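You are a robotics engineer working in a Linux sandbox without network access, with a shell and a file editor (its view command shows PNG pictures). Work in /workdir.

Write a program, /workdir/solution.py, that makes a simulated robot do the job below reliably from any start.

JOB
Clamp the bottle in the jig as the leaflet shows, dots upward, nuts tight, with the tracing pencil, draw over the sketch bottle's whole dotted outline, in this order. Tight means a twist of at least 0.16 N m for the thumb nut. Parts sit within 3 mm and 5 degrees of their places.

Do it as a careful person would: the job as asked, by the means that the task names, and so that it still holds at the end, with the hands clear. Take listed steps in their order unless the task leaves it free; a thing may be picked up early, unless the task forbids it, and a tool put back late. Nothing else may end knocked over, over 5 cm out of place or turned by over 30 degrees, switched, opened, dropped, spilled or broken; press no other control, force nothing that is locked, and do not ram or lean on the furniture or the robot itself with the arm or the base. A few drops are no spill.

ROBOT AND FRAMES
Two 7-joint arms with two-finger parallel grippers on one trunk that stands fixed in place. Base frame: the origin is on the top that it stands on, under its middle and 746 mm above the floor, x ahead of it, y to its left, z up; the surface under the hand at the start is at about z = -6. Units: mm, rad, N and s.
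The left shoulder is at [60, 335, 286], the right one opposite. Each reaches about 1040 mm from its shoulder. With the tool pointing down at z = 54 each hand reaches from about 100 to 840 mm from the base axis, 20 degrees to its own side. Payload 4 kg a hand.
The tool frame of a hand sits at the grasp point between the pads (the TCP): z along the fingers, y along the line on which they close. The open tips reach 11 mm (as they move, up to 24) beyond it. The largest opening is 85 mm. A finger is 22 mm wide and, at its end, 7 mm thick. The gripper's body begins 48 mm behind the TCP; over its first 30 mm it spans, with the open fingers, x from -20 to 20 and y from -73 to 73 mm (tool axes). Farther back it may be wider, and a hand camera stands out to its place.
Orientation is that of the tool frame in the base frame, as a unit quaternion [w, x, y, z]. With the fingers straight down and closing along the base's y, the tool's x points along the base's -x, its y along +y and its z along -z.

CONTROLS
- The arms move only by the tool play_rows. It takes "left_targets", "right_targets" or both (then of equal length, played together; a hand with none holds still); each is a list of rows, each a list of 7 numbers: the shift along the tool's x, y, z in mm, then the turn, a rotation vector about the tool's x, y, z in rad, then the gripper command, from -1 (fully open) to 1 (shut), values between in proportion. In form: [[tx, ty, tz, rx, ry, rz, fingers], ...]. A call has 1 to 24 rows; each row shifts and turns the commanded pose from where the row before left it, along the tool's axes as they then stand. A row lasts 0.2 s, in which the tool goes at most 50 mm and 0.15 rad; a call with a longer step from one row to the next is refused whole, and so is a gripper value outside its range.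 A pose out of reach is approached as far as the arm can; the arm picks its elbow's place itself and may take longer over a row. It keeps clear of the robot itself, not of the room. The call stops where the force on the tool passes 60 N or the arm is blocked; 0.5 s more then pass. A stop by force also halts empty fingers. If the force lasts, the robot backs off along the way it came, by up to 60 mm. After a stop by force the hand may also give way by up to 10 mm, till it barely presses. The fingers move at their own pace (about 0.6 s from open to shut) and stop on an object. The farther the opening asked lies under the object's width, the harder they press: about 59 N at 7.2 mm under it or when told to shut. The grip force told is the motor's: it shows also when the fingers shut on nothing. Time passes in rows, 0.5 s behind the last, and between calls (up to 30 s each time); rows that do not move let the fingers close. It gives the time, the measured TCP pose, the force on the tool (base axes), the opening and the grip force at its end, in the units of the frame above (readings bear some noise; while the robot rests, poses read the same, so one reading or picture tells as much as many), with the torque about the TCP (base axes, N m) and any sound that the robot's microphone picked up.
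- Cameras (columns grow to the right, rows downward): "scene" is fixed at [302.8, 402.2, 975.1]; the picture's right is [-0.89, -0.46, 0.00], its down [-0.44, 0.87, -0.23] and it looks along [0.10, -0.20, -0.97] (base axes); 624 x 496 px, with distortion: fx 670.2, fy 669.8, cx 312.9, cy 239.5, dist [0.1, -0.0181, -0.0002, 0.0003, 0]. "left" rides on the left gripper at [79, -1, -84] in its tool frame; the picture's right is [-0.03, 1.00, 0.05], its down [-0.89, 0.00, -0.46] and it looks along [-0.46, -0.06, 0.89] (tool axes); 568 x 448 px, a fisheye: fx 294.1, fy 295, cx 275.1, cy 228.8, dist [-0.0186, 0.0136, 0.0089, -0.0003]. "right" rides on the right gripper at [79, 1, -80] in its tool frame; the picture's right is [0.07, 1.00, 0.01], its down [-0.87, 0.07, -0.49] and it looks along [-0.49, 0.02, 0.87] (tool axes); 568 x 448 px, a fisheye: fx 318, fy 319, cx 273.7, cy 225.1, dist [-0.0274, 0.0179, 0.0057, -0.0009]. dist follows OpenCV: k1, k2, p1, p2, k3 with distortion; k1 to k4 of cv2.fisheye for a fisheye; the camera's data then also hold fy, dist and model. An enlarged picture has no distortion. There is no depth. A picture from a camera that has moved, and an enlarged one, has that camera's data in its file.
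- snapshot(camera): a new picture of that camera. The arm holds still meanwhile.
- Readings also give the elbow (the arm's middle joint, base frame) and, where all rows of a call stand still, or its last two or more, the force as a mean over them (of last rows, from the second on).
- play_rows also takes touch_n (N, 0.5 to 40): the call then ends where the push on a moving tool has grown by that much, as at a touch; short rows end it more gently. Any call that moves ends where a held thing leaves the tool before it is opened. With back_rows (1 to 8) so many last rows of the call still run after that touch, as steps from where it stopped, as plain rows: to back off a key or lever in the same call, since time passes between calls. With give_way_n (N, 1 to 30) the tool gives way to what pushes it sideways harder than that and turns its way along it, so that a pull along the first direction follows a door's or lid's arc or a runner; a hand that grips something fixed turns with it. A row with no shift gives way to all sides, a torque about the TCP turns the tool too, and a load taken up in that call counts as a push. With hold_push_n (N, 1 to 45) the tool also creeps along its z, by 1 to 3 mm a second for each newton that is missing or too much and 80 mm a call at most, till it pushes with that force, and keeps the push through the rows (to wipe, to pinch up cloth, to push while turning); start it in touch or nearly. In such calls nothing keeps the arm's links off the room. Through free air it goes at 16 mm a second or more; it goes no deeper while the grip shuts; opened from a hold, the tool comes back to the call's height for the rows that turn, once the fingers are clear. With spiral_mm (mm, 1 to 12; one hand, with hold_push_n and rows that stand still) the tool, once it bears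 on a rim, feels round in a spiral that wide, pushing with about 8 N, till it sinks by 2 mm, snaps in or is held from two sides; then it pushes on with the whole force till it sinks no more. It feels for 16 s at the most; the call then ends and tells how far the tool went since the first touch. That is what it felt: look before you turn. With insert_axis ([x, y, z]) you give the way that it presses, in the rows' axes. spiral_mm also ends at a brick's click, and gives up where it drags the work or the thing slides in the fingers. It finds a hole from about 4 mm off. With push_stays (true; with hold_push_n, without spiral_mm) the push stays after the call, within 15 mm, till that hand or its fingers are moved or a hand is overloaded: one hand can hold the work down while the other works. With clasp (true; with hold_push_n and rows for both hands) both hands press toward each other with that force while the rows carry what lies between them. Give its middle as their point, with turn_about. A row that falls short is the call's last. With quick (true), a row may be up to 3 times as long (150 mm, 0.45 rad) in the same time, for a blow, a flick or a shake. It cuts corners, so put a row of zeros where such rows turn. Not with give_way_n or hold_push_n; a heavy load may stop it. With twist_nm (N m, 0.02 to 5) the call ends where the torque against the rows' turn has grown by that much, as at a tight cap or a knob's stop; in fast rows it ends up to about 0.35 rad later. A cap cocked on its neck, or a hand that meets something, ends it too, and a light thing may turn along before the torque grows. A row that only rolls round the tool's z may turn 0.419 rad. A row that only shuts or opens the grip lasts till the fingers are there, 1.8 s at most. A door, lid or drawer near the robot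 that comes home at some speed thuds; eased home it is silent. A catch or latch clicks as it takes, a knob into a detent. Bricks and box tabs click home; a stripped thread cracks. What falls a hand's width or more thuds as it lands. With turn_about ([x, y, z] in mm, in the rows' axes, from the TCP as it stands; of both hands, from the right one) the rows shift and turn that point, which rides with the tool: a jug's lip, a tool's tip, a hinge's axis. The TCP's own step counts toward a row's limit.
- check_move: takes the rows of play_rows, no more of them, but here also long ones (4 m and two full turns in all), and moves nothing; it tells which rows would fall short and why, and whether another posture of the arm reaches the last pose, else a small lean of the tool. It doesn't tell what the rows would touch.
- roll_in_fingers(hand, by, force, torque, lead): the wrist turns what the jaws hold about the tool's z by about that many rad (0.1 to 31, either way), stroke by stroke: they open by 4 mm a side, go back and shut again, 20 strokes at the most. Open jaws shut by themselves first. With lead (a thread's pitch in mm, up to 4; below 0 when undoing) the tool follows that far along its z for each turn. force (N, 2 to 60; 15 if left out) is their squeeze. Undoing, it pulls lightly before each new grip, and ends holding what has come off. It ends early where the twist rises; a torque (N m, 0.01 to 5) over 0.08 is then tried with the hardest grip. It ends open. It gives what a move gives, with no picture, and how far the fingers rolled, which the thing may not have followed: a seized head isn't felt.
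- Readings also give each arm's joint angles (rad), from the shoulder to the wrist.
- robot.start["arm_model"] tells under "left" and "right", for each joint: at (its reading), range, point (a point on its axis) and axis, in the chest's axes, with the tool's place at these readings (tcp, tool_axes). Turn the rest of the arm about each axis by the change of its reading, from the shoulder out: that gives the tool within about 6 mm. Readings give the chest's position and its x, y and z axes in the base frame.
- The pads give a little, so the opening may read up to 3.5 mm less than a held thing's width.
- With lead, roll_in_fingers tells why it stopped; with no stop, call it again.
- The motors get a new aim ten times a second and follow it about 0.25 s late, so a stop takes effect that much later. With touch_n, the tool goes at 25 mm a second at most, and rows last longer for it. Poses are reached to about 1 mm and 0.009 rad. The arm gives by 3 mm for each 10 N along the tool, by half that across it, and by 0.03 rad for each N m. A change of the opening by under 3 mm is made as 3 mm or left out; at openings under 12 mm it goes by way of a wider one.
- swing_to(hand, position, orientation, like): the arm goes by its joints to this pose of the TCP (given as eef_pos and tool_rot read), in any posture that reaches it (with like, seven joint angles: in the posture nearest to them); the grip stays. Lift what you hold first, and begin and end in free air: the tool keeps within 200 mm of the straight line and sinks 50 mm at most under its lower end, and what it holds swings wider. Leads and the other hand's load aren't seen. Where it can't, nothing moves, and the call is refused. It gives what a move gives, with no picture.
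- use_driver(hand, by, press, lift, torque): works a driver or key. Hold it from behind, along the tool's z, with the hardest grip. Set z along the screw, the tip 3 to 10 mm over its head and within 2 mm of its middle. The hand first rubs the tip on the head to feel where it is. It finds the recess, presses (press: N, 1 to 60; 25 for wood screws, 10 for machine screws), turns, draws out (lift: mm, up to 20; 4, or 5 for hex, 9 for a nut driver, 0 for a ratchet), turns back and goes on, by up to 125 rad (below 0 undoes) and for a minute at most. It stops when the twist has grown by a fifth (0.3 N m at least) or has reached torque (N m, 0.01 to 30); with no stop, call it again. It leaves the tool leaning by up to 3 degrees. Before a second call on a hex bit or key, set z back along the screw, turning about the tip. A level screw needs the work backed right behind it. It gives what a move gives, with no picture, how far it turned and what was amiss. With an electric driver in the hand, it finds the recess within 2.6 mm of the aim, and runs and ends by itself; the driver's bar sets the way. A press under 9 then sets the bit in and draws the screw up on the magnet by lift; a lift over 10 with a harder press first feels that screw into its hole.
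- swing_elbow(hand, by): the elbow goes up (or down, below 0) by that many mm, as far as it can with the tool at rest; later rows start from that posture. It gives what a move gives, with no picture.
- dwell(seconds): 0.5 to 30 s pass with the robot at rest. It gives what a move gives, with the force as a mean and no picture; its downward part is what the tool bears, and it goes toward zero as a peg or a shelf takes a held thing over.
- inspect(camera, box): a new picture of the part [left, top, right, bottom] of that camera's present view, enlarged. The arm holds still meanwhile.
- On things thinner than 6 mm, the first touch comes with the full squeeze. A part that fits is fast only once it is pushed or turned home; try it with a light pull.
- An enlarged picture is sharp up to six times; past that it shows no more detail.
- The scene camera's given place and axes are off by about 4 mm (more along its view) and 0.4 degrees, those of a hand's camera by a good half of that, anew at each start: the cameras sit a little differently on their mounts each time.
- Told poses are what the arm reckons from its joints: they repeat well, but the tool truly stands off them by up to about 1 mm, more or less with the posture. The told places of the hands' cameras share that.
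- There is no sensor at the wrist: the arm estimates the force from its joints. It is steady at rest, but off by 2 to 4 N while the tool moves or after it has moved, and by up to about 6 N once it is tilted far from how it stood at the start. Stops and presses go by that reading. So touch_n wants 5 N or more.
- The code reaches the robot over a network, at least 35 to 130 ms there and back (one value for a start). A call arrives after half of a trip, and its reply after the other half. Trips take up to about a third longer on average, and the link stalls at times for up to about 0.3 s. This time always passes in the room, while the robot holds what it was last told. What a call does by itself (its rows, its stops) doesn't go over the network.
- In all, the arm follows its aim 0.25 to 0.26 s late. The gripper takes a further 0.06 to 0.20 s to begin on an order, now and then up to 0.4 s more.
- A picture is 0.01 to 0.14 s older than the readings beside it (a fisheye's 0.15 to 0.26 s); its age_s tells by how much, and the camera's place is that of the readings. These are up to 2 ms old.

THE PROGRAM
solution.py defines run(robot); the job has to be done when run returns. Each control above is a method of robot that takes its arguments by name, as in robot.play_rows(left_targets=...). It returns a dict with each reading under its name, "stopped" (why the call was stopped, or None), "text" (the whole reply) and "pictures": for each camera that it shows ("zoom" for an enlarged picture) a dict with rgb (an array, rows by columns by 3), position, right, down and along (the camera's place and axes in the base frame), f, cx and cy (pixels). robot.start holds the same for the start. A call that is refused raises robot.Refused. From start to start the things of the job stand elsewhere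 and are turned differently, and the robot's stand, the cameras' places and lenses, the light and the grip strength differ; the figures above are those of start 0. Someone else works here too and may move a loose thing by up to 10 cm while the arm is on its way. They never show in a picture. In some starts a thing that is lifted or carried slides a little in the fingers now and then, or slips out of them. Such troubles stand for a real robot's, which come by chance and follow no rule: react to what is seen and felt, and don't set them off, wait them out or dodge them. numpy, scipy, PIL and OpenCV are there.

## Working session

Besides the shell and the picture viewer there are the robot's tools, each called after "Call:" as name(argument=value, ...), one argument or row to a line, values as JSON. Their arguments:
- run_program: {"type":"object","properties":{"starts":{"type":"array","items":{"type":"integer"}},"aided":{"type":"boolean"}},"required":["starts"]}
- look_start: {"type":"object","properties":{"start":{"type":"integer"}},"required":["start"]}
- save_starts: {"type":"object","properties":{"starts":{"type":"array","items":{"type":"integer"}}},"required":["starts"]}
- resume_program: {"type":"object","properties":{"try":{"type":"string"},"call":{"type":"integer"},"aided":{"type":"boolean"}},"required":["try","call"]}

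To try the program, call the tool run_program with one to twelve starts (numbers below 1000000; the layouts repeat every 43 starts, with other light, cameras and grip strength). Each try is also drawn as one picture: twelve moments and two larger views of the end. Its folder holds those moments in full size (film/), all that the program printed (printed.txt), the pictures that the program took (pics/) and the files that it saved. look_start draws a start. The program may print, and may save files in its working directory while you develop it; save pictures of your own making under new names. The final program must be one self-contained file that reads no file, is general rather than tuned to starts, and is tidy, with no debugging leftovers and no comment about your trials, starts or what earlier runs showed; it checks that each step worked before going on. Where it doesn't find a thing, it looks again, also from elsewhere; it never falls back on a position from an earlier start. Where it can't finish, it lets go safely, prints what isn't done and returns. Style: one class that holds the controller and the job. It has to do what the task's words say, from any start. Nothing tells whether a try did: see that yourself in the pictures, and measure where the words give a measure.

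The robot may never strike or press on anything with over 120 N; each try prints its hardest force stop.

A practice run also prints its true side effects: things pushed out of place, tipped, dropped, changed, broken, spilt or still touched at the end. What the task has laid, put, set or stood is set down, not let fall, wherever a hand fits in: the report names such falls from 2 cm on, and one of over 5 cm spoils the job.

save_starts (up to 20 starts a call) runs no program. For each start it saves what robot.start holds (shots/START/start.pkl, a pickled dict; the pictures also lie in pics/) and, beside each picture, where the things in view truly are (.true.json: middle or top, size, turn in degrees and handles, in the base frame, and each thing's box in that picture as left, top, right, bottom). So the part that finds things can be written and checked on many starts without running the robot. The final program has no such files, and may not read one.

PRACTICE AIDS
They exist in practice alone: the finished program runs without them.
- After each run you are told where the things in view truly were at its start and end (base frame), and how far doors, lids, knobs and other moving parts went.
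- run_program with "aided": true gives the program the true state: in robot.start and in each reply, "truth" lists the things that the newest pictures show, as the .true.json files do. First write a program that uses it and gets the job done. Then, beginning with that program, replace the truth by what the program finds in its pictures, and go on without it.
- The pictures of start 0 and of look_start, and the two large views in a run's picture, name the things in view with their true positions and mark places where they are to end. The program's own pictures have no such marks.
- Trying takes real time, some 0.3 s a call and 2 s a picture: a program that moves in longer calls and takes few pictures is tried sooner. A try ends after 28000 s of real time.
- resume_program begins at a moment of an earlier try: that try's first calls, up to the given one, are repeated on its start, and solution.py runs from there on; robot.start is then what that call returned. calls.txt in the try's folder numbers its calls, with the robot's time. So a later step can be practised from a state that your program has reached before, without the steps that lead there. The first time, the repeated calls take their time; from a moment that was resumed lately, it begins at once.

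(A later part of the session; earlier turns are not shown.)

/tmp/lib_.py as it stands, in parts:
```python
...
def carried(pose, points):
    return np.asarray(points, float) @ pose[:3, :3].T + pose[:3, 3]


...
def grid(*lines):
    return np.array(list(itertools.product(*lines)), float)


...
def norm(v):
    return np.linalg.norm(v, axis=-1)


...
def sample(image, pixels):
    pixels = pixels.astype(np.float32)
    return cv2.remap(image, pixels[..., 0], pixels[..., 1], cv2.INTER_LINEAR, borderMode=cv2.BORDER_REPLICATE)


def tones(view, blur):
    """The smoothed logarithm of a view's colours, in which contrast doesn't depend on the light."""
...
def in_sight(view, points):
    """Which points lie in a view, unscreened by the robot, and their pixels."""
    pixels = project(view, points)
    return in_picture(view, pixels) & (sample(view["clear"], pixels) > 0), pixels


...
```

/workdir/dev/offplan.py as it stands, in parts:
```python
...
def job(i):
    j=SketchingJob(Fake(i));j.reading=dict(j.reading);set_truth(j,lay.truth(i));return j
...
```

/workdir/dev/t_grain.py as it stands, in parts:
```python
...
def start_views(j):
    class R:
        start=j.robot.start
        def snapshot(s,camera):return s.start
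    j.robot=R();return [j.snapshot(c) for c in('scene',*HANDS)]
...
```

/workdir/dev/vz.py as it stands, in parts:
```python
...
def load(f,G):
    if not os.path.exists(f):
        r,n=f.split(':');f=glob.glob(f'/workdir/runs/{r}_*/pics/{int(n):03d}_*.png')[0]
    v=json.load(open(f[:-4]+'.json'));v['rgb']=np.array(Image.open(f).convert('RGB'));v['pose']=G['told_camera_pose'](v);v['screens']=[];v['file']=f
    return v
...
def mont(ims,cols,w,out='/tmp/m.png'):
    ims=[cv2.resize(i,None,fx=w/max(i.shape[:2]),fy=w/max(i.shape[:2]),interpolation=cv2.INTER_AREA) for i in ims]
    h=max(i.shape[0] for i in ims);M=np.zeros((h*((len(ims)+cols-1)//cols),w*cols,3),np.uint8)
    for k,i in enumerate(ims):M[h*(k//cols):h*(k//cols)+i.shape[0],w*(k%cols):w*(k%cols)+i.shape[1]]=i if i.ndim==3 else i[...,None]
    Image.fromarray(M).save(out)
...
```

View /tmp/m.png

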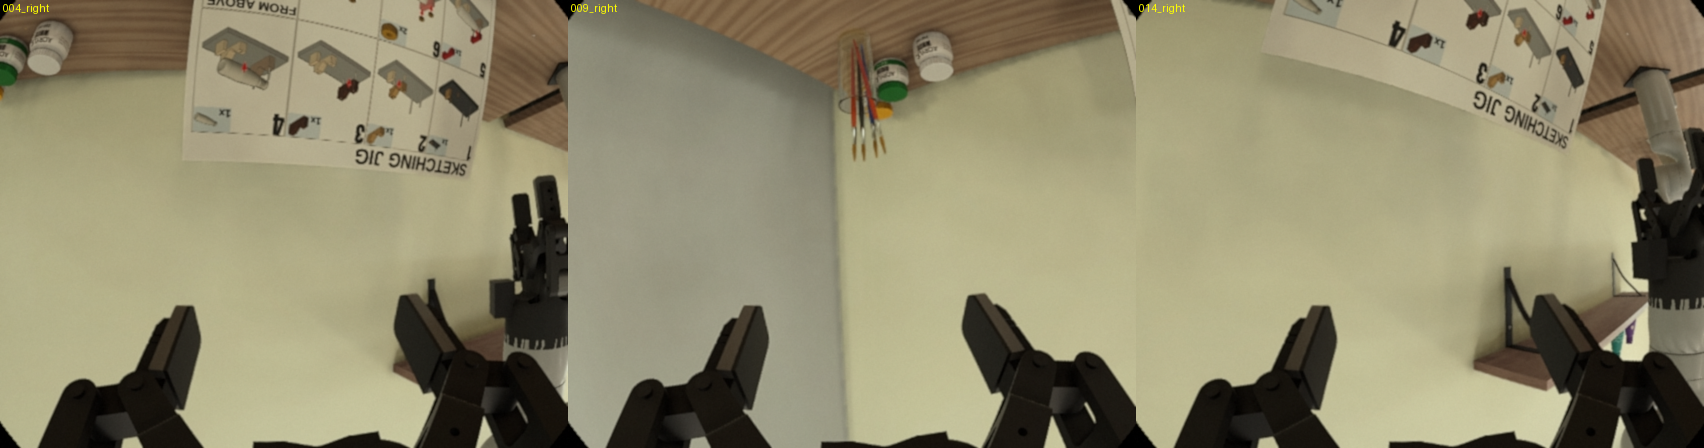

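```bash
cd /workdir/dev; export OMP_NUM_THREADS=1; cat > /tmp/edges.py <<'E'
import sys;sys.path.insert(0,'/workdir/dev')
from t_grain import *
W=pickle.load(open('/workdir/dev/room_frames.pkl','rb'));ims=[]
for i in range(43):
    j=job(i);V=start_views(j);xs=np.arange(-700,900,8);ys=np.arange(-800,500,4)
    plane=carried(W[i],grid(xs,ys,[0])).reshape(len(xs),-1,3);tot=0;row=[]
    for v in V:
        seen,px=in_sight(v,plane);im=sample(tones(v,1.0),px)
        d=(im[:,4:]-im[:,:-4]).clip(-.15,.15)*(seen[:,4:]&seen[:,:-4])[...,None]
        tot=tot+norm(d.sum(0))
        row.append((sample(v['rgb'],px)*seen[...,None]).transpose(1,0,2)[::-1])
    pk=np.flatnonzero(tot==ndimage.maximum_filter1d(tot,15));pk=pk[np.argsort(-tot[pk])][:4]
    print(i,*['%d:%d'%(ys[k+2],tot[k]) for k in pk],end=' | ')
    if i in(11,29,30,39):ims+=[cv2.resize(r,(400,325)) for r in row]
mont(ims,6,300)
E
python3 /tmp/edges.py
```

```text
0 -264:36 -20:23 -160:22 -460:20 | 1 -248:42 -100:41 -16:41 -64:39 | 2 -220:47 -20:35 -104:28 -316:27 | 3 -368:31 -68:29 -244:29 -152:29 | 4 -652:28 -100:28 -412:27 -44:25 | 5 -256:36 -20:36 -200:30 -84:29 | 6 -264:26 88:25 -224:20 148:19 | 7 -88:34 -192:29 48:29 0:28 | 8 -136:30 -64:29 -200:28 -260:27 | 9 -176:33 -32:28 -240:25 60:22 | 10 -204:29 -440:27 -156:23 -360:18 | 11 -204:36 -88:28 316:27 216:24 | 12 -268:43 -360:31 -456:26 -68:25 | 13 -52:37 -220:31 -360:31 -104:26 | 14 -100:35 -352:32 -192:30 -20:29 | 15 -176:33 -232:33 -64:27 0:25 | 16 -88:46 -36:33 -628:32 -180:30 | 17 -664:41 -472:38 -568:30 -412:15 | 18 -180:37 -224:31 -332:28 -4:26 | 19 -268:46 -364:40 -176:36 -68:32 | 20 -212:31 -68:28 24:25 -156:19 | 21 -108:29 -180:28 -244:27 -8:24 | 22 -204:44 -88:43 44:28 -332:27 | 23 -264:51 -64:41 -20:36 32:31 | 24 -612:29 -432:27 -120:24 -472:22 | 25 -136:27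 -180:24 -628:23 -556:21 | 26 -92:48 -236:43 -32:33 0:33 | 27 -228:32 -272:28 -424:26 -56:25 | 28 -280:61 -84:48 -116:39 -372:26 | 29 -480:38 -256:29 -572:29 -652:25 | 30 -228:40 -92:36 -8:32 -356:30 | 31 -68:36 -36:36 88:34 -228:33 | 32 -236:33 -120:26 -348:23 68:21 | 33 -88:34 -144:32 -244:32 -420:24 | 34 -68:33 -104:28 -164:28 -220:27 | 35 -412:47 -200:33 -340:30 -136:24 | 36 -212:53 -52:32 -112:27 -396:25 | 37 -88:43 -336:40 -252:32 -388:30 | 38 -216:32 -360:31 -256:25 -136:22 | 39 -380:33 -452:28 -540:27 -12:27 | 40 -548:30 -248:28 -412:26 -212:26 | 41 -196:32 72:30 300:25 -92:25 | 42 -68:32 -16:27 -140:23 -228:22 | 
```

View /tmp/m.png

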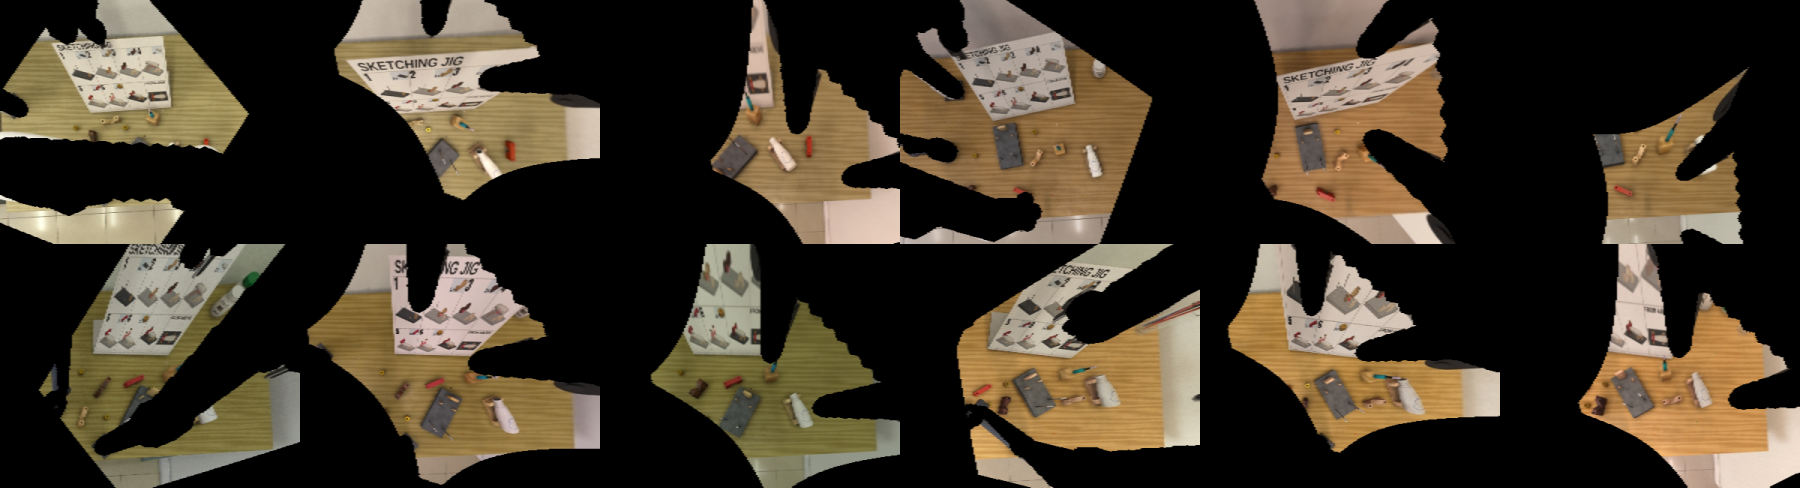

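```bash
cd /workdir; wc -l src/*; cat dev/build.sh; cat dev/x_job.py
```

```text
   142 src/a_geometry.py
   324 src/b_shapes.py
   140 src/c_fit.py
   128 src/d0_spot.py
   119 src/d1_dots.py
   229 src/e_arm.py
   143 src/f_robot.py
   358 src/g_plan.py
   117 src/h_look.py
   114 src/h_search.py
   339 src/i_job.py
   246 src/j_draw.py
    70 src/k_steps.py
     4 src/z_run.py
  2473 total
#!/bin/sh
# build.sh [experiment.py]: library + experiment, or the plain program without the notes
cd /workdir
if [ -n "$1" ]; then cat $(ls src/*.py | grep -v z_run) dev/exp_head.py "$1" > solution.py; else cat src/*.py | grep -vE '^ *self\.(note|keep_skin)\(' > solution.py; fi
python3 -m py_compile solution.py && rm -rf __pycache__
class Late(Exception):pass
class Job(Noted):
    def attempt(s,step,tries=4):return super().attempt(step,tries)
    def rest(s,*a):
        if s.reading['time']>3000 and not getattr(s,'late',0):s.late=1;raise Late()
        super().rest(*a)
    def steps(s):
        for title,step in super().steps():
            def go(title=title,step=step):
                s.note('STEP',title,round(s.reading['time']))
                if not s.spoilt and title in('fitting the belly chock','tightening the first thumb nut','tracing the outline'):save_state(s,title[:3]+'.pkl')
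                step()
            yield title,go
    def recover(s):
        s.ntr=getattr(s,'ntr',0)+1
        if s.ntr<5:save_state(s,f'trouble{s.ntr}.pkl')
        super().recover()
def run(robot):
    import traceback
    robot=Spy(robot);j=Job(robot)
    try:j.run()
    except Exception:r=traceback.format_exc();robot.note('CRASH',r);print('CRASH',r[-100:])
    j.late=1;save_state(j,'end.pkl')
```

```bash
cd /workdir; cat src/g_plan.py
```

```text
    # ------------------------------------------------------------ planning and travel

    def kit_spheres(self, without=()):
        """Points on all things that stand on the table, as spheres."""
        points = [carried(pose, SHAPES[name]["skin"]) for name, pose in self.poses.items() if name not in without]
        radii = [8.0 if name == LEAFLET else 0.5 for name in self.poses if name not in without]
        return np.vstack([self.trunk, *[np.column_stack([p, np.full(len(p), r)]) for p, r in zip(points, radii)]])

    def other_arm(self, hand):
        return arm_spheres(self.arms[other(hand)], self.tool(other(hand)), self.reading[other(hand) + "_elbow"])

    def wall_room(self, stand):
        """How far, in mm, wrist and elbow keep from the walls behind and beside the leaflet, and from the shelf."""
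        if LEAFLET not in self.poses:
            return np.inf
        wrist, elbow, shoulder = carried(inverse(self.poses[LEAFLET]), [stand[key] for key in ("wrist", "elbow", "shoulder")])
        side = max(620, shoulder[0] + 40)
        return min(80 - wrist[1], max(170, shoulder[1]) - elbow[1], side - wrist[0], side + 40 - elbow[0],
                   *[max(90 - y, 570 - z, x) for x, y, z in (wrist, elbow)])

    def margin(self, hand, tool, opening, spheres):
        """How comfortable a tool pose is: below 0 it can't be taken, and 30 is as good as any."""
        arm = self.arms[hand]
        stand = posture(arm, tool)
        margin = min(30, stand["spare"] - 4, 80 * (arm["limits"][6] - 0.08 - abs(stand["roll"])), self.wall_room(stand),
                     2 * (carried(tool, HAND_CORNERS)[:, 2].min() - self.table - 8))
        return margin if margin < 0 else min(margin, 4 * clearance(arm, tool, opening, spheres) - 2)

    def approach_margin(self, hand, tool, opening, spheres, rise):
        """The least margin on the way to a tool pose from rise mm above it or behind it."""
        tips = carried(inverse(self.poses[JIG]) @ tool, tip_corners(opening))
        margin = 30 if (tips[:, 2] > PLATE_TOP * (np.abs(tips[:, :2]) < [PLATE_END, PLATE_SIDE]).all(1)).all() else -1
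        poses = [shift(z=height) @ tool for height in (0, rise / 3, rise)] + [tool @ shift(z=-45)] * int(tool[2, 2] > -0.97)
        for pose in poses + [within_reach(self.arms[hand], drawn_back(tool))]:
            if margin >= 0:
                margin = min(margin, self.margin(hand, pose, opening, spheres))
        return margin

    def doubt(self, hand, tool, within=70.0):
        """A cost for tool poses like those that have led nowhere in the present step."""
        gaps = [gap(at_height(tool, 0), at_height(pose, 0)) for tried, pose in self.spoilt if tried == hand]
        return sum(30 * max(0.15, 1 - angle) for distance, angle in gaps if distance < within)

    def rooms(self, hand, tool, kit, neighbour):
        """The room, in mm, that a hand and its load have at a pose: from things, table, walls, other arm and joint limits."""
        arm, stand = self.arms[hand], posture(self.arms[hand], tool)
        things, corners = clearance(arm, tool, self.opening(hand), kit), [*HAND_CORNERS, *tip_corners(self.opening(hand))]
        if hand in self.held:
            name, in_hand = self.held[hand]
            things = min(things, solid_clearance(SHAPES[name]["solids"], tool @ in_hand, np.vstack([kit, neighbour])))
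            corners = np.vstack([corners, carried(in_hand, SHAPES[name]["skin"])])
        return np.array([things, carried(tool, corners)[:, 2].min() - self.table, 25 + self.wall_room(stand),
                         spheres_gap(arm_spheres(arm, tool, stand["elbow"]), neighbour) - 8,
                         10 * stand["spare"], 200 * (arm["limits"][6] - abs(stand["roll"]))])

    def route(self, hand, goal, alone=False, effort=300):
        """Poses, one row apart, on a roomy way to a goal, or None; alone leaves the other arm out of account."""
        arm, start, low = self.arms[hand], self.aims[hand], self.table + 180 + 40 * (hand in self.held)
        rooms = partial(self.rooms, hand, kit=self.kit_spheres(), neighbour=self.other_arm(hand)[:1 if alone else None])
        ends = [(start, rooms(start) - 2), (goal, rooms(goal) - 2)]
        least = np.minimum(ends[0][1], 0.4)
        blocked = [pose for pose in self.blocked[hand] if min(gap(pose, start)[0], gap(pose, goal)[0]) > 40]

        def is_free(lack, tool):
            wanted = np.minimum(*[room + 0.15 * gap(end, tool)[0] for end, room in ends]).clip(None, 22)
            return all(gap(pose, tool)[0] > 35 for pose in blocked) and (rooms(tool) >= (wanted - lack).clip(least)).all()

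        def lowest(tool):
            """A load is carried low, so that it can't fall far."""
            wanted, z = rooms(tool).clip(None, 22) - 2, tool[2, 3]
            while (rooms(at_height(tool, z - 10)) >= wanted.clip(least)).all():
                z -= 10
            return z

        for lack in (1, 8, 15, 22) if is_free(22, goal) else ():
            free = partial(is_free, lack)
            way = next((way for way in plain_ways(arm, start, goal, low) if all(map(free, way[::-4] + way))), None)
            way = way or winding_way(arm, start, goal, low, free, effort * (lack > 1))
            if way:
                return sunk([start, *way], lowest) if hand in self.held else way
        return None

    def travel(self, hand, goal, going_past=False):
        """Takes the hand through free air to a goal. The other arm makes way, unless the hand is going past it and can."""
        self.busy, self.last_goal = hand, goal
        if np.less(gap(self.aims[hand], goal), (15, 0.15)).all():
            way = straight(self.aims[hand], goal, 30)
        else:
            way = going_past and self.route(hand, goal) or self.clear_way(hand, goal)
        if not way:
            raise Trouble(f"there is no clear way for the {hand} hand")
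        if not self.drive(hand, way):
            raise Trouble(f"the {hand} hand was stopped on its way")

    def clear_way(self, hand, goal):
        """Has the other arm make way, and gives a way to the goal, or None. A hand that hems that arm in first lets it out."""
        for _ in range(2):
            wanted = self.route(hand, goal, alone=True)
            if not wanted:
                break
            self.make_way(other(hand), swept(self.arms[hand], [self.aims[hand], *wanted[::2], goal, shift(z=-90) @ goal]))
            way = self.route(hand, goal)
            if way:
                return way
            self.make_way(hand, self.other_arm(hand), 200)
        return None

    def drive(self, hand, way):
        """Follows a way, and tells whether to its end. After a stop the hand goes back a little, and later ways avoid that place."""
        passed = [self.aims[hand], *way[:self.advance(hand, way)]]
        if len(passed) <= len(way):
            self.blocked[hand].append(self.tool(hand))
            self.advance(hand, straight(self.aims[hand], passed[-1], 30) + passed[-2:-5:-1])
        return len(passed) > len(way)

    def advance(self, hand, way):
        """Follows a way piece by piece, and keeps the elbow up; gives how many of the poses were passed."""
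        done = 0
        while done < len(way):
            delicate = any(self.is_delicate(hand, tool) for tool in way[done:done + 9])
            piece = way[done:done + (2 if delicate else 7)]
            stopped = self.follow(hand, piece)
            self.untwist(hand)
            self.straighten(hand, 15 if delicate or abs(self.joints(hand)[2]) > 0.5 else 60)
            self.check_hold(hand)
            if stopped:
                return done + int(np.argmin([np.dot(gap(self.tool(hand), pose), (1, 300)) for pose in piece]))
            done += len(piece)
        return done

    def is_delicate(self, hand, tool):
        """Whether the elbow swings aside easily at a tool pose, or has little room to do so."""
        arm, stand = self.arms[hand], posture(self.arms[hand], tool)
        return (stand["bend"] < 0.7 or self.wall_room(stand) < 70
                or clearance(arm, tool, self.opening(hand), np.vstack([self.trunk, self.other_arm(hand)])) < 35)

    def untwist(self, hand):
        """Turns back an upper arm that has twisted while it stood upright, if the hand has room to sway meanwhile."""
        swing, lean, twist, elbow, _, bend, roll = self.joints(hand)
        tool = self.tool(hand)
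        sway = norm(tool[:3, 3] - self.arms[hand]["shoulder"]) * abs(lean) * np.sin(twist / 2) ** 2
        if abs(twist) > 1.3 and min(self.rooms(hand, tool, self.kit_spheres(), self.other_arm(hand))[:4]) > sway + 20:
            with suppress(self.robot.Refused):
                self.reading = self.robot.swing_to(hand=hand, position=tool[:3, 3].tolist(), orientation=list(self.reading[hand + "_tool_rot"]),
                                                   like=[swing - twist, lean * float(np.cos(twist)), 0, elbow, 0, bend, roll])
                self.aims[hand] = self.tool(hand)
            if gap(tool, self.tool(hand))[0] > 4:
                raise Trouble(f"the {hand} arm was stopped as it turned")

    def straighten(self, hand, beyond):
        """Brings an elbow that has swung aside back up, as the plans expect it."""
        drop = posture(self.arms[hand], self.tool(hand))["elbow"] - self.reading[hand + "_elbow"]
        if norm(drop) > beyond:
            self.reading = self.robot.swing_elbow(hand=hand, by=float(max(drop[2], 0) + 40))

    def unwind(self, hand):
        """Rolls a wrist back from the end of its range, where it would keep the elbow from coming up."""
        arm, roll = self.arms[hand], self.joints(hand)[6]
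        excess = abs(roll + wrapped(posture(arm, self.tool(hand))["roll"] - roll)) - arm["limits"][6] + 0.1
        if excess > 0:
            self.move(hand, self.aims[hand] @ turn(-(excess + 0.1) * arm["roll_sense"] * np.sign(roll) * Z), touch_n=15)

    def waiting_places(self, hand):
        """Poses in which the hand can wait, each with a cost for how much of the work it crowds or hides."""
        arm, leaflet, kit = self.arms[hand], self.poses[LEAFLET], self.kit_spheres()
        area = carried(leaflet, [(x, y, 20) for x in np.linspace(-420, 440, 16) for y in np.linspace(-420, -10, 8)])
        eye = self.lens("scene")["pose"][:3, 3]
        rays = unit(area - eye)
        rings = [(*ring, 0) for ring in (TUCKED, (320, 250), (450, 250), (600, 380))] + [(240, 380, spin) for spin in (0, -1.3, 1.3)]
        for azimuth, (radius, height, spin) in itertools.product(np.linspace(-2.6, 2.6, 27), rings):
            x, y = arm["shoulder"][:2] + radius * np.array([np.cos(azimuth), np.sin(azimuth)])
            place = pointing_down(x, y, self.table + height, azimuth + spin)
            if self.margin(hand, place, 85, kit) > 0 and clearance(arm, place, 85, kit) > 30:
                spheres = swept(arm, [place])
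                hides = (norm(np.cross(rays[:, None], spheres[:, :3] - eye)) < spheres[:, 3]).any(1).mean()
                yield hides + 2 * np.mean(norm(area[:, :2] - [x, y]) < 240) - min(abs(y), 550) / 1500 + (height + radius) / 2000, place

    def make_way(self, hand, needed, room=55.0):
        """Takes the hand to a waiting place, unless it is well clear of the spheres that the other arm needs."""
        arm, now = self.arms[hand], self.tool(hand)
        if spheres_gap(arm_spheres(arm, now, self.reading[hand + "_elbow"]), needed) >= room:
            return
        options = [(cost + 0.1 * max(0, room + 15 - spheres_gap(swept(arm, [place]), needed)) + gap(now, place)[0] / 8000, place)
                   for cost, place in self.waiting_places(hand)]
        for _, place in sorted(options, key=lambda option: option[0]):
            if gap(now, place)[0] < 20:
                return
            way = self.route(hand, place, effort=20)
            if way:
                self.drive(hand, way)
                return

    def seats(self, name):
        """The poses that a part may take in the jig, and how far above them its way in begins."""
        crosswise = (np.pi / 2, -np.pi / 2)
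        if name in NUTS:
            side = HOLE_OFFSET * NUT_SIDES[name]
            poses, rise = [flat_pose(STUD_X, side, THREAD_TOP, a) for a in np.arange(12) * np.pi / 6], 30
        else:
            poses, rise = {
                BELLY_CHOCK: ([flat_pose(PEG_X, 0, PLATE_TOP, a) for a in crosswise], 45),
                NECK_CHOCK: ([flat_pose(STUD_X, 0, PLATE_TOP, a) for a in crosswise], 95),
                BAR: ([flat_pose(STUD_X, 0, BAR_IN_JIG, a) for a in crosswise], 55),
                BOTTLE: ([shift(-1, 0, BOTTLE_IN_JIG)], 75),
                PENCIL: ([flat_pose(33, 0, BOTTLE_IN_JIG + 20, a) for a in np.arange(12) * np.pi / 6], 50),
            }[name]
        return [self.poses[JIG] @ pose for pose in poses], rise

    def plan(self, name, pose, grips, places, rise=45, touched=(), hands=HANDS):
        """The best way to bring a thing from a pose, or in the hand that has it, to one of the places.

        Touched are the things that it meets there. A plan has a merit, and if there is a way, all else about it.
        """
        holder = self.holder(name) if pose is None else None
        if holder:
            grips, hands = [(0, inverse(self.held[holder][1]), self.opening(holder))], [holder]
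        around, beside = self.kit_spheres(without=[name, HOLDERS.get(name)]), self.kit_spheres(without=[name, *touched])
        best = dict(merit=-np.inf)
        for (cost, grip, width), hand in itertools.product(grips, hands):
            cost += 0 if holder else 3 * (hand != self.busy) + self.doubt(hand, pose @ grip)
            if 30 - cost <= best["merit"]:
                continue
            taking, gape = (30, 0) if holder else max(
                (self.approach_margin(hand, pose @ grip, width + gape, around, 45) * share, gape) for gape, share in ((20, 1), (9, 0.6)))
            for place in places:
                if taking < 0 or taking - cost <= best["merit"]:
                    break
                margin = min(taking, self.approach_margin(hand, place @ grip, width + 10, beside, rise))
                merit = margin - cost - self.doubt(hand, place @ grip)
                if margin >= 0 and merit > best["merit"]:
                    best = dict(merit=merit, hand=hand, grip=grip, width=width, gape=gape, place=place)
        return best

    def plan_seat(self, name, pose=None, hands=HANDS):
        """The best way to bring a thing to its seat in the jig, which takes one of its usual grips."""
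        pose, grips = self.poses.get(name) if pose is None else pose, SHAPES[name]["grips"]
        if pose is None:
            grip = inverse(self.held[self.holder(name)][1])
            if not any(np.less(gap(grip, usual), (12, 0.25)).all() for _, usual, _ in grips):
                return dict(merit=-np.inf)
        return self.plan(name, pose, grips, *self.seats(name), [JIG, *self.fitted], hands)

    def free_spots(self, name):
        """Spots among the things, where the table is sure to be, with room for one of them; the handiest first."""
        around = self.kit_spheres(without=[name])
        around = around[around[:, 2] < 200]
        spread = hull([point[:2] for point in [pose[:3, 3] for pose in self.poses.values()] + list(self.trunk[self.trunk[:, 2] < 1])
                       + list(carried(self.poses[LEAFLET], grid((-300, 300), (-250, 0), [0])))])
        spots = grid(np.arange(-300, 800, 20), np.arange(-600, 600, 20))
        spots = spots[(spots @ spread[:, :2].T + spread[:, 2]).max(1) < 0]
        room = (cdist(spots, around[:, :2]) - around[:, 3]).min(1) - SHAPES[name]["radius"]
        order, chosen = np.argsort(norm(spots - HANDY) - 4 * room.clip(None, 80)), []
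        for spot in spots[order][room[order] > 20]:
            if all(norm(spot - earlier) > 90 for earlier in chosen):
                chosen.append(spot)
        return chosen[:10]

    def plan_relay(self, name):
        """A way to a spot from which a thing can go on to the jig, or else onto its end, from which it can be righted."""
        pose, shape = self.poses.get(name), SHAPES[name]
        upright = pose is not None and pose[2, 2] > 0.95
        grips = shape["grips"] + ([] if pose is None or name == PENCIL and upright else turning_grips(name, pose))
        if name == PENCIL:
            places = [self.poses[PENCIL_BLOCK] @ flat_pose(0, 0, PENCIL_IN_BLOCK, yaw) for yaw in np.arange(32) * np.pi / 16]
            return self.plan(name, pose, grips, [] if upright else places, touched=[PENCIL_BLOCK])
        ends = np.unique([side * np.pi / 2 * axis for axis, _, _ in shape.get("pinches", []) if not axis[2] for side in (1, -1)], axis=0)
        for rotations, spot in itertools.product(([0 * X], [] if upright else ends), self.free_spots(name)):
            places = [flat_pose(*spot, self.table + 7, yaw) @ resting(name, rotation)
                      for yaw in np.arange(8) * np.pi / 4 for rotation in rotations]
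            while places:
                plan = self.plan(name, pose, grips, places)
                if "hand" in plan and (rotations is ends or "hand" in self.plan_seat(name, plan["place"])):
                    return plan
                places = [place for place in places if place is not plan.get("place", place)]
        return dict(merit=-np.inf)

    def usable_holds(self, hand, holds):
        """The holds that a hand can take, each as its merit, tool pose and width and the spheres that the arm needs."""
        arm, kit = self.arms[hand], self.kit_spheres()
        for cost, pose, width in holds:
            tool, margin = self.poses[JIG] @ pose, 30
            tips = carried(tool, tip_corners(width))
            around = kit[(kit[:, 2] + kit[:, 3] > tips[:, 2].min() + 2) & (cdist(kit[:, :3], tips).min(1) > 10 * (width == 0))]
            for stop in (tool, near_hold(tool, width), drawn_back(tool)):
                margin = margin if margin < 0 else min(margin, self.margin(hand, stop, width and width + 12, around))
            if margin >= 0:
                merit = min(margin, clearance(arm, tool, 0, self.trunk)) - cost - 30
                yield merit, tool, width, swept(arm, [tool, drawn_back(tool)])

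    def plan_with_hold(self, hand, ways_to_work, holds):
        """The best way for a hand to work while the other one takes one of the holds, and that hand's poses for it.

        The ways come best first, each as a merit, poses in the jig's frame, and spheres for the arm and for what it holds.
        """
        best, usable = dict(merit=-np.inf), None
        for working, poses, needed, load in ways_to_work:
            if working <= best["merit"] + 2:
                break
            usable = list(self.usable_holds(other(hand), holds)) if usable is None else usable
            padded = needed + np.outer((needed[:, 2] - self.table - 150).clip(0, 300) / 20, [0, 0, 0, 1])
            options = []
            for merit, tool, width, spheres in usable:
                room = spheres_gap(spheres, padded) if working + merit > best["merit"] - 10 else 0
                if room > 0 and solid_clearance(hand_solids(round(width)), tool, load) > 4:
                    options.append((min(merit, 2 * room - 30), inverse(self.poses[JIG]) @ tool, width))
            options.sort(key=lambda option: -option[0])
            if options and working + options[0][0] > best["merit"]:
                best = dict(merit=working + options[0][0], hand=hand, poses=poses, holds=options[:40])
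        return best

    def strokes(self, hand, name):
        """Ways for a hand to turn a nut; the poses lie along one stroke."""
        arm, jig, around = self.arms[hand], self.poses[JIG], self.kit_spheres(without=[JIG, *self.fitted])
        on_nut = shift(STUD_X, HOLE_OFFSET * NUT_SIDES[name], NUT_IN_JIG) @ SHAPES[name]["grips"][0][1]
        middle = -arm["roll_sense"] * posture(arm, jig @ on_nut)["roll"]
        poses = [on_nut @ turn((middle + 0.3 * step) * Z) for step in range(-8, 9)]
        margins = [self.approach_margin(hand, jig @ pose, 36, around, 22) for pose in poses]
        options = [(min(margins[first:first + steps + 1]) - cost - 1.2 * abs(first + steps / 2 - 8)
                    - self.doubt(hand, jig @ poses[first]), poses[first:first + steps + 1])
                   for steps, cost in ((8, 0), (4, 9), (2, 22)) for first in range(17 - steps)
                   if min(margins[first:first + steps + 1]) >= 0]
        elbow, aside = posture(arm, jig @ on_nut)["elbow"], unit(np.cross(Z, (jig @ on_nut)[:3, 3] - arm["shoulder"]))
        for merit, stroke in sorted(options, key=lambda option: -option[0]):
            swings = (20 + 6 * len(stroke)) * np.linspace(-1, 1, len(stroke))
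            needed = [arm_spheres(arm, jig @ pose, elbow + swing * aside) for pose, swing in zip(stroke, swings)]
            yield merit, stroke, np.vstack(needed[::2]), []

    def slants(self, hand, grip):
        """Ways for a hand to draw with the pencil in a grip; the poses bound the drawing, and the last lies above it."""
        arm, jig, around = self.arms[hand], self.poses[JIG], self.kit_spheres(without=[JIG, PENCIL, *self.fitted])
        options = []
        for along, across, spin in itertools.product((0, -0.25, 0.25, -0.5, 0.5), (0, -0.2, 0.2), np.arange(12) * np.pi / 6):
            pencil = turn(np.array([across, along, 0])) @ turn(spin * Z)
            poses = [shift(*point) @ pencil @ grip for point in DRAWING_BOUNDS]
            margin = min(self.margin(hand, jig @ pose, SHAPES[PENCIL]["width"], around) for pose in poses)
            if margin >= 0:
                glance = np.arccos(unit((pencil @ grip @ self.mounts[hand])[:3, 3])[2])
                cost = 30 * along ** 2 + 25 * abs(across) + 40 * max(0, glance - 0.55) + self.doubt(hand, jig @ poses[-1])
                options.append((margin - cost, poses, pencil[:3, 2]))
        for merit, poses, axis in sorted(options, key=lambda option: -option[0]):
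            load = [(*carried(jig, point + height * axis), radius) for point in DRAWING_BOUNDS
                    for height, radius in ((0, 1), (8, 2), (16, 4), (26, 4), (38, 9), (50, 9))]
            yield merit, poses, swept(arm, [jig @ pose for pose in poses]), np.array(load)

    def plan_screwing(self, name):
        """The best way to tighten a nut. A press on the bottle over its chock comes first, as that holds both bottle and base."""
        best, choices = dict(merit=-np.inf), ((BOTTLE_SPOTS[:1], 15), (BOTTLE_SPOTS[1:2], 5), (PLATE_SPOTS, -15))
        for (spots, enough), hand in itertools.product(choices, sorted(HANDS, key=lambda hand: hand != self.busy)):
            if best["merit"] < enough:
                plan = self.plan_with_hold(hand, self.strokes(hand, name), pressing_holds(spots))
                best = max(best, plan, key=lambda option: option["merit"])
        return best

    def plan_drawing(self, hand, grip):
        """The best way to draw. A grip on the bottle comes first, as it keeps that stiller than a press does."""
        presses = [(cost + 40, pose, width) for cost, pose, width in pressing_holds(BOTTLE_SPOTS[1:])]
        return self.plan_with_hold(hand, self.slants(hand, grip), gripping_holds() + presses)
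```

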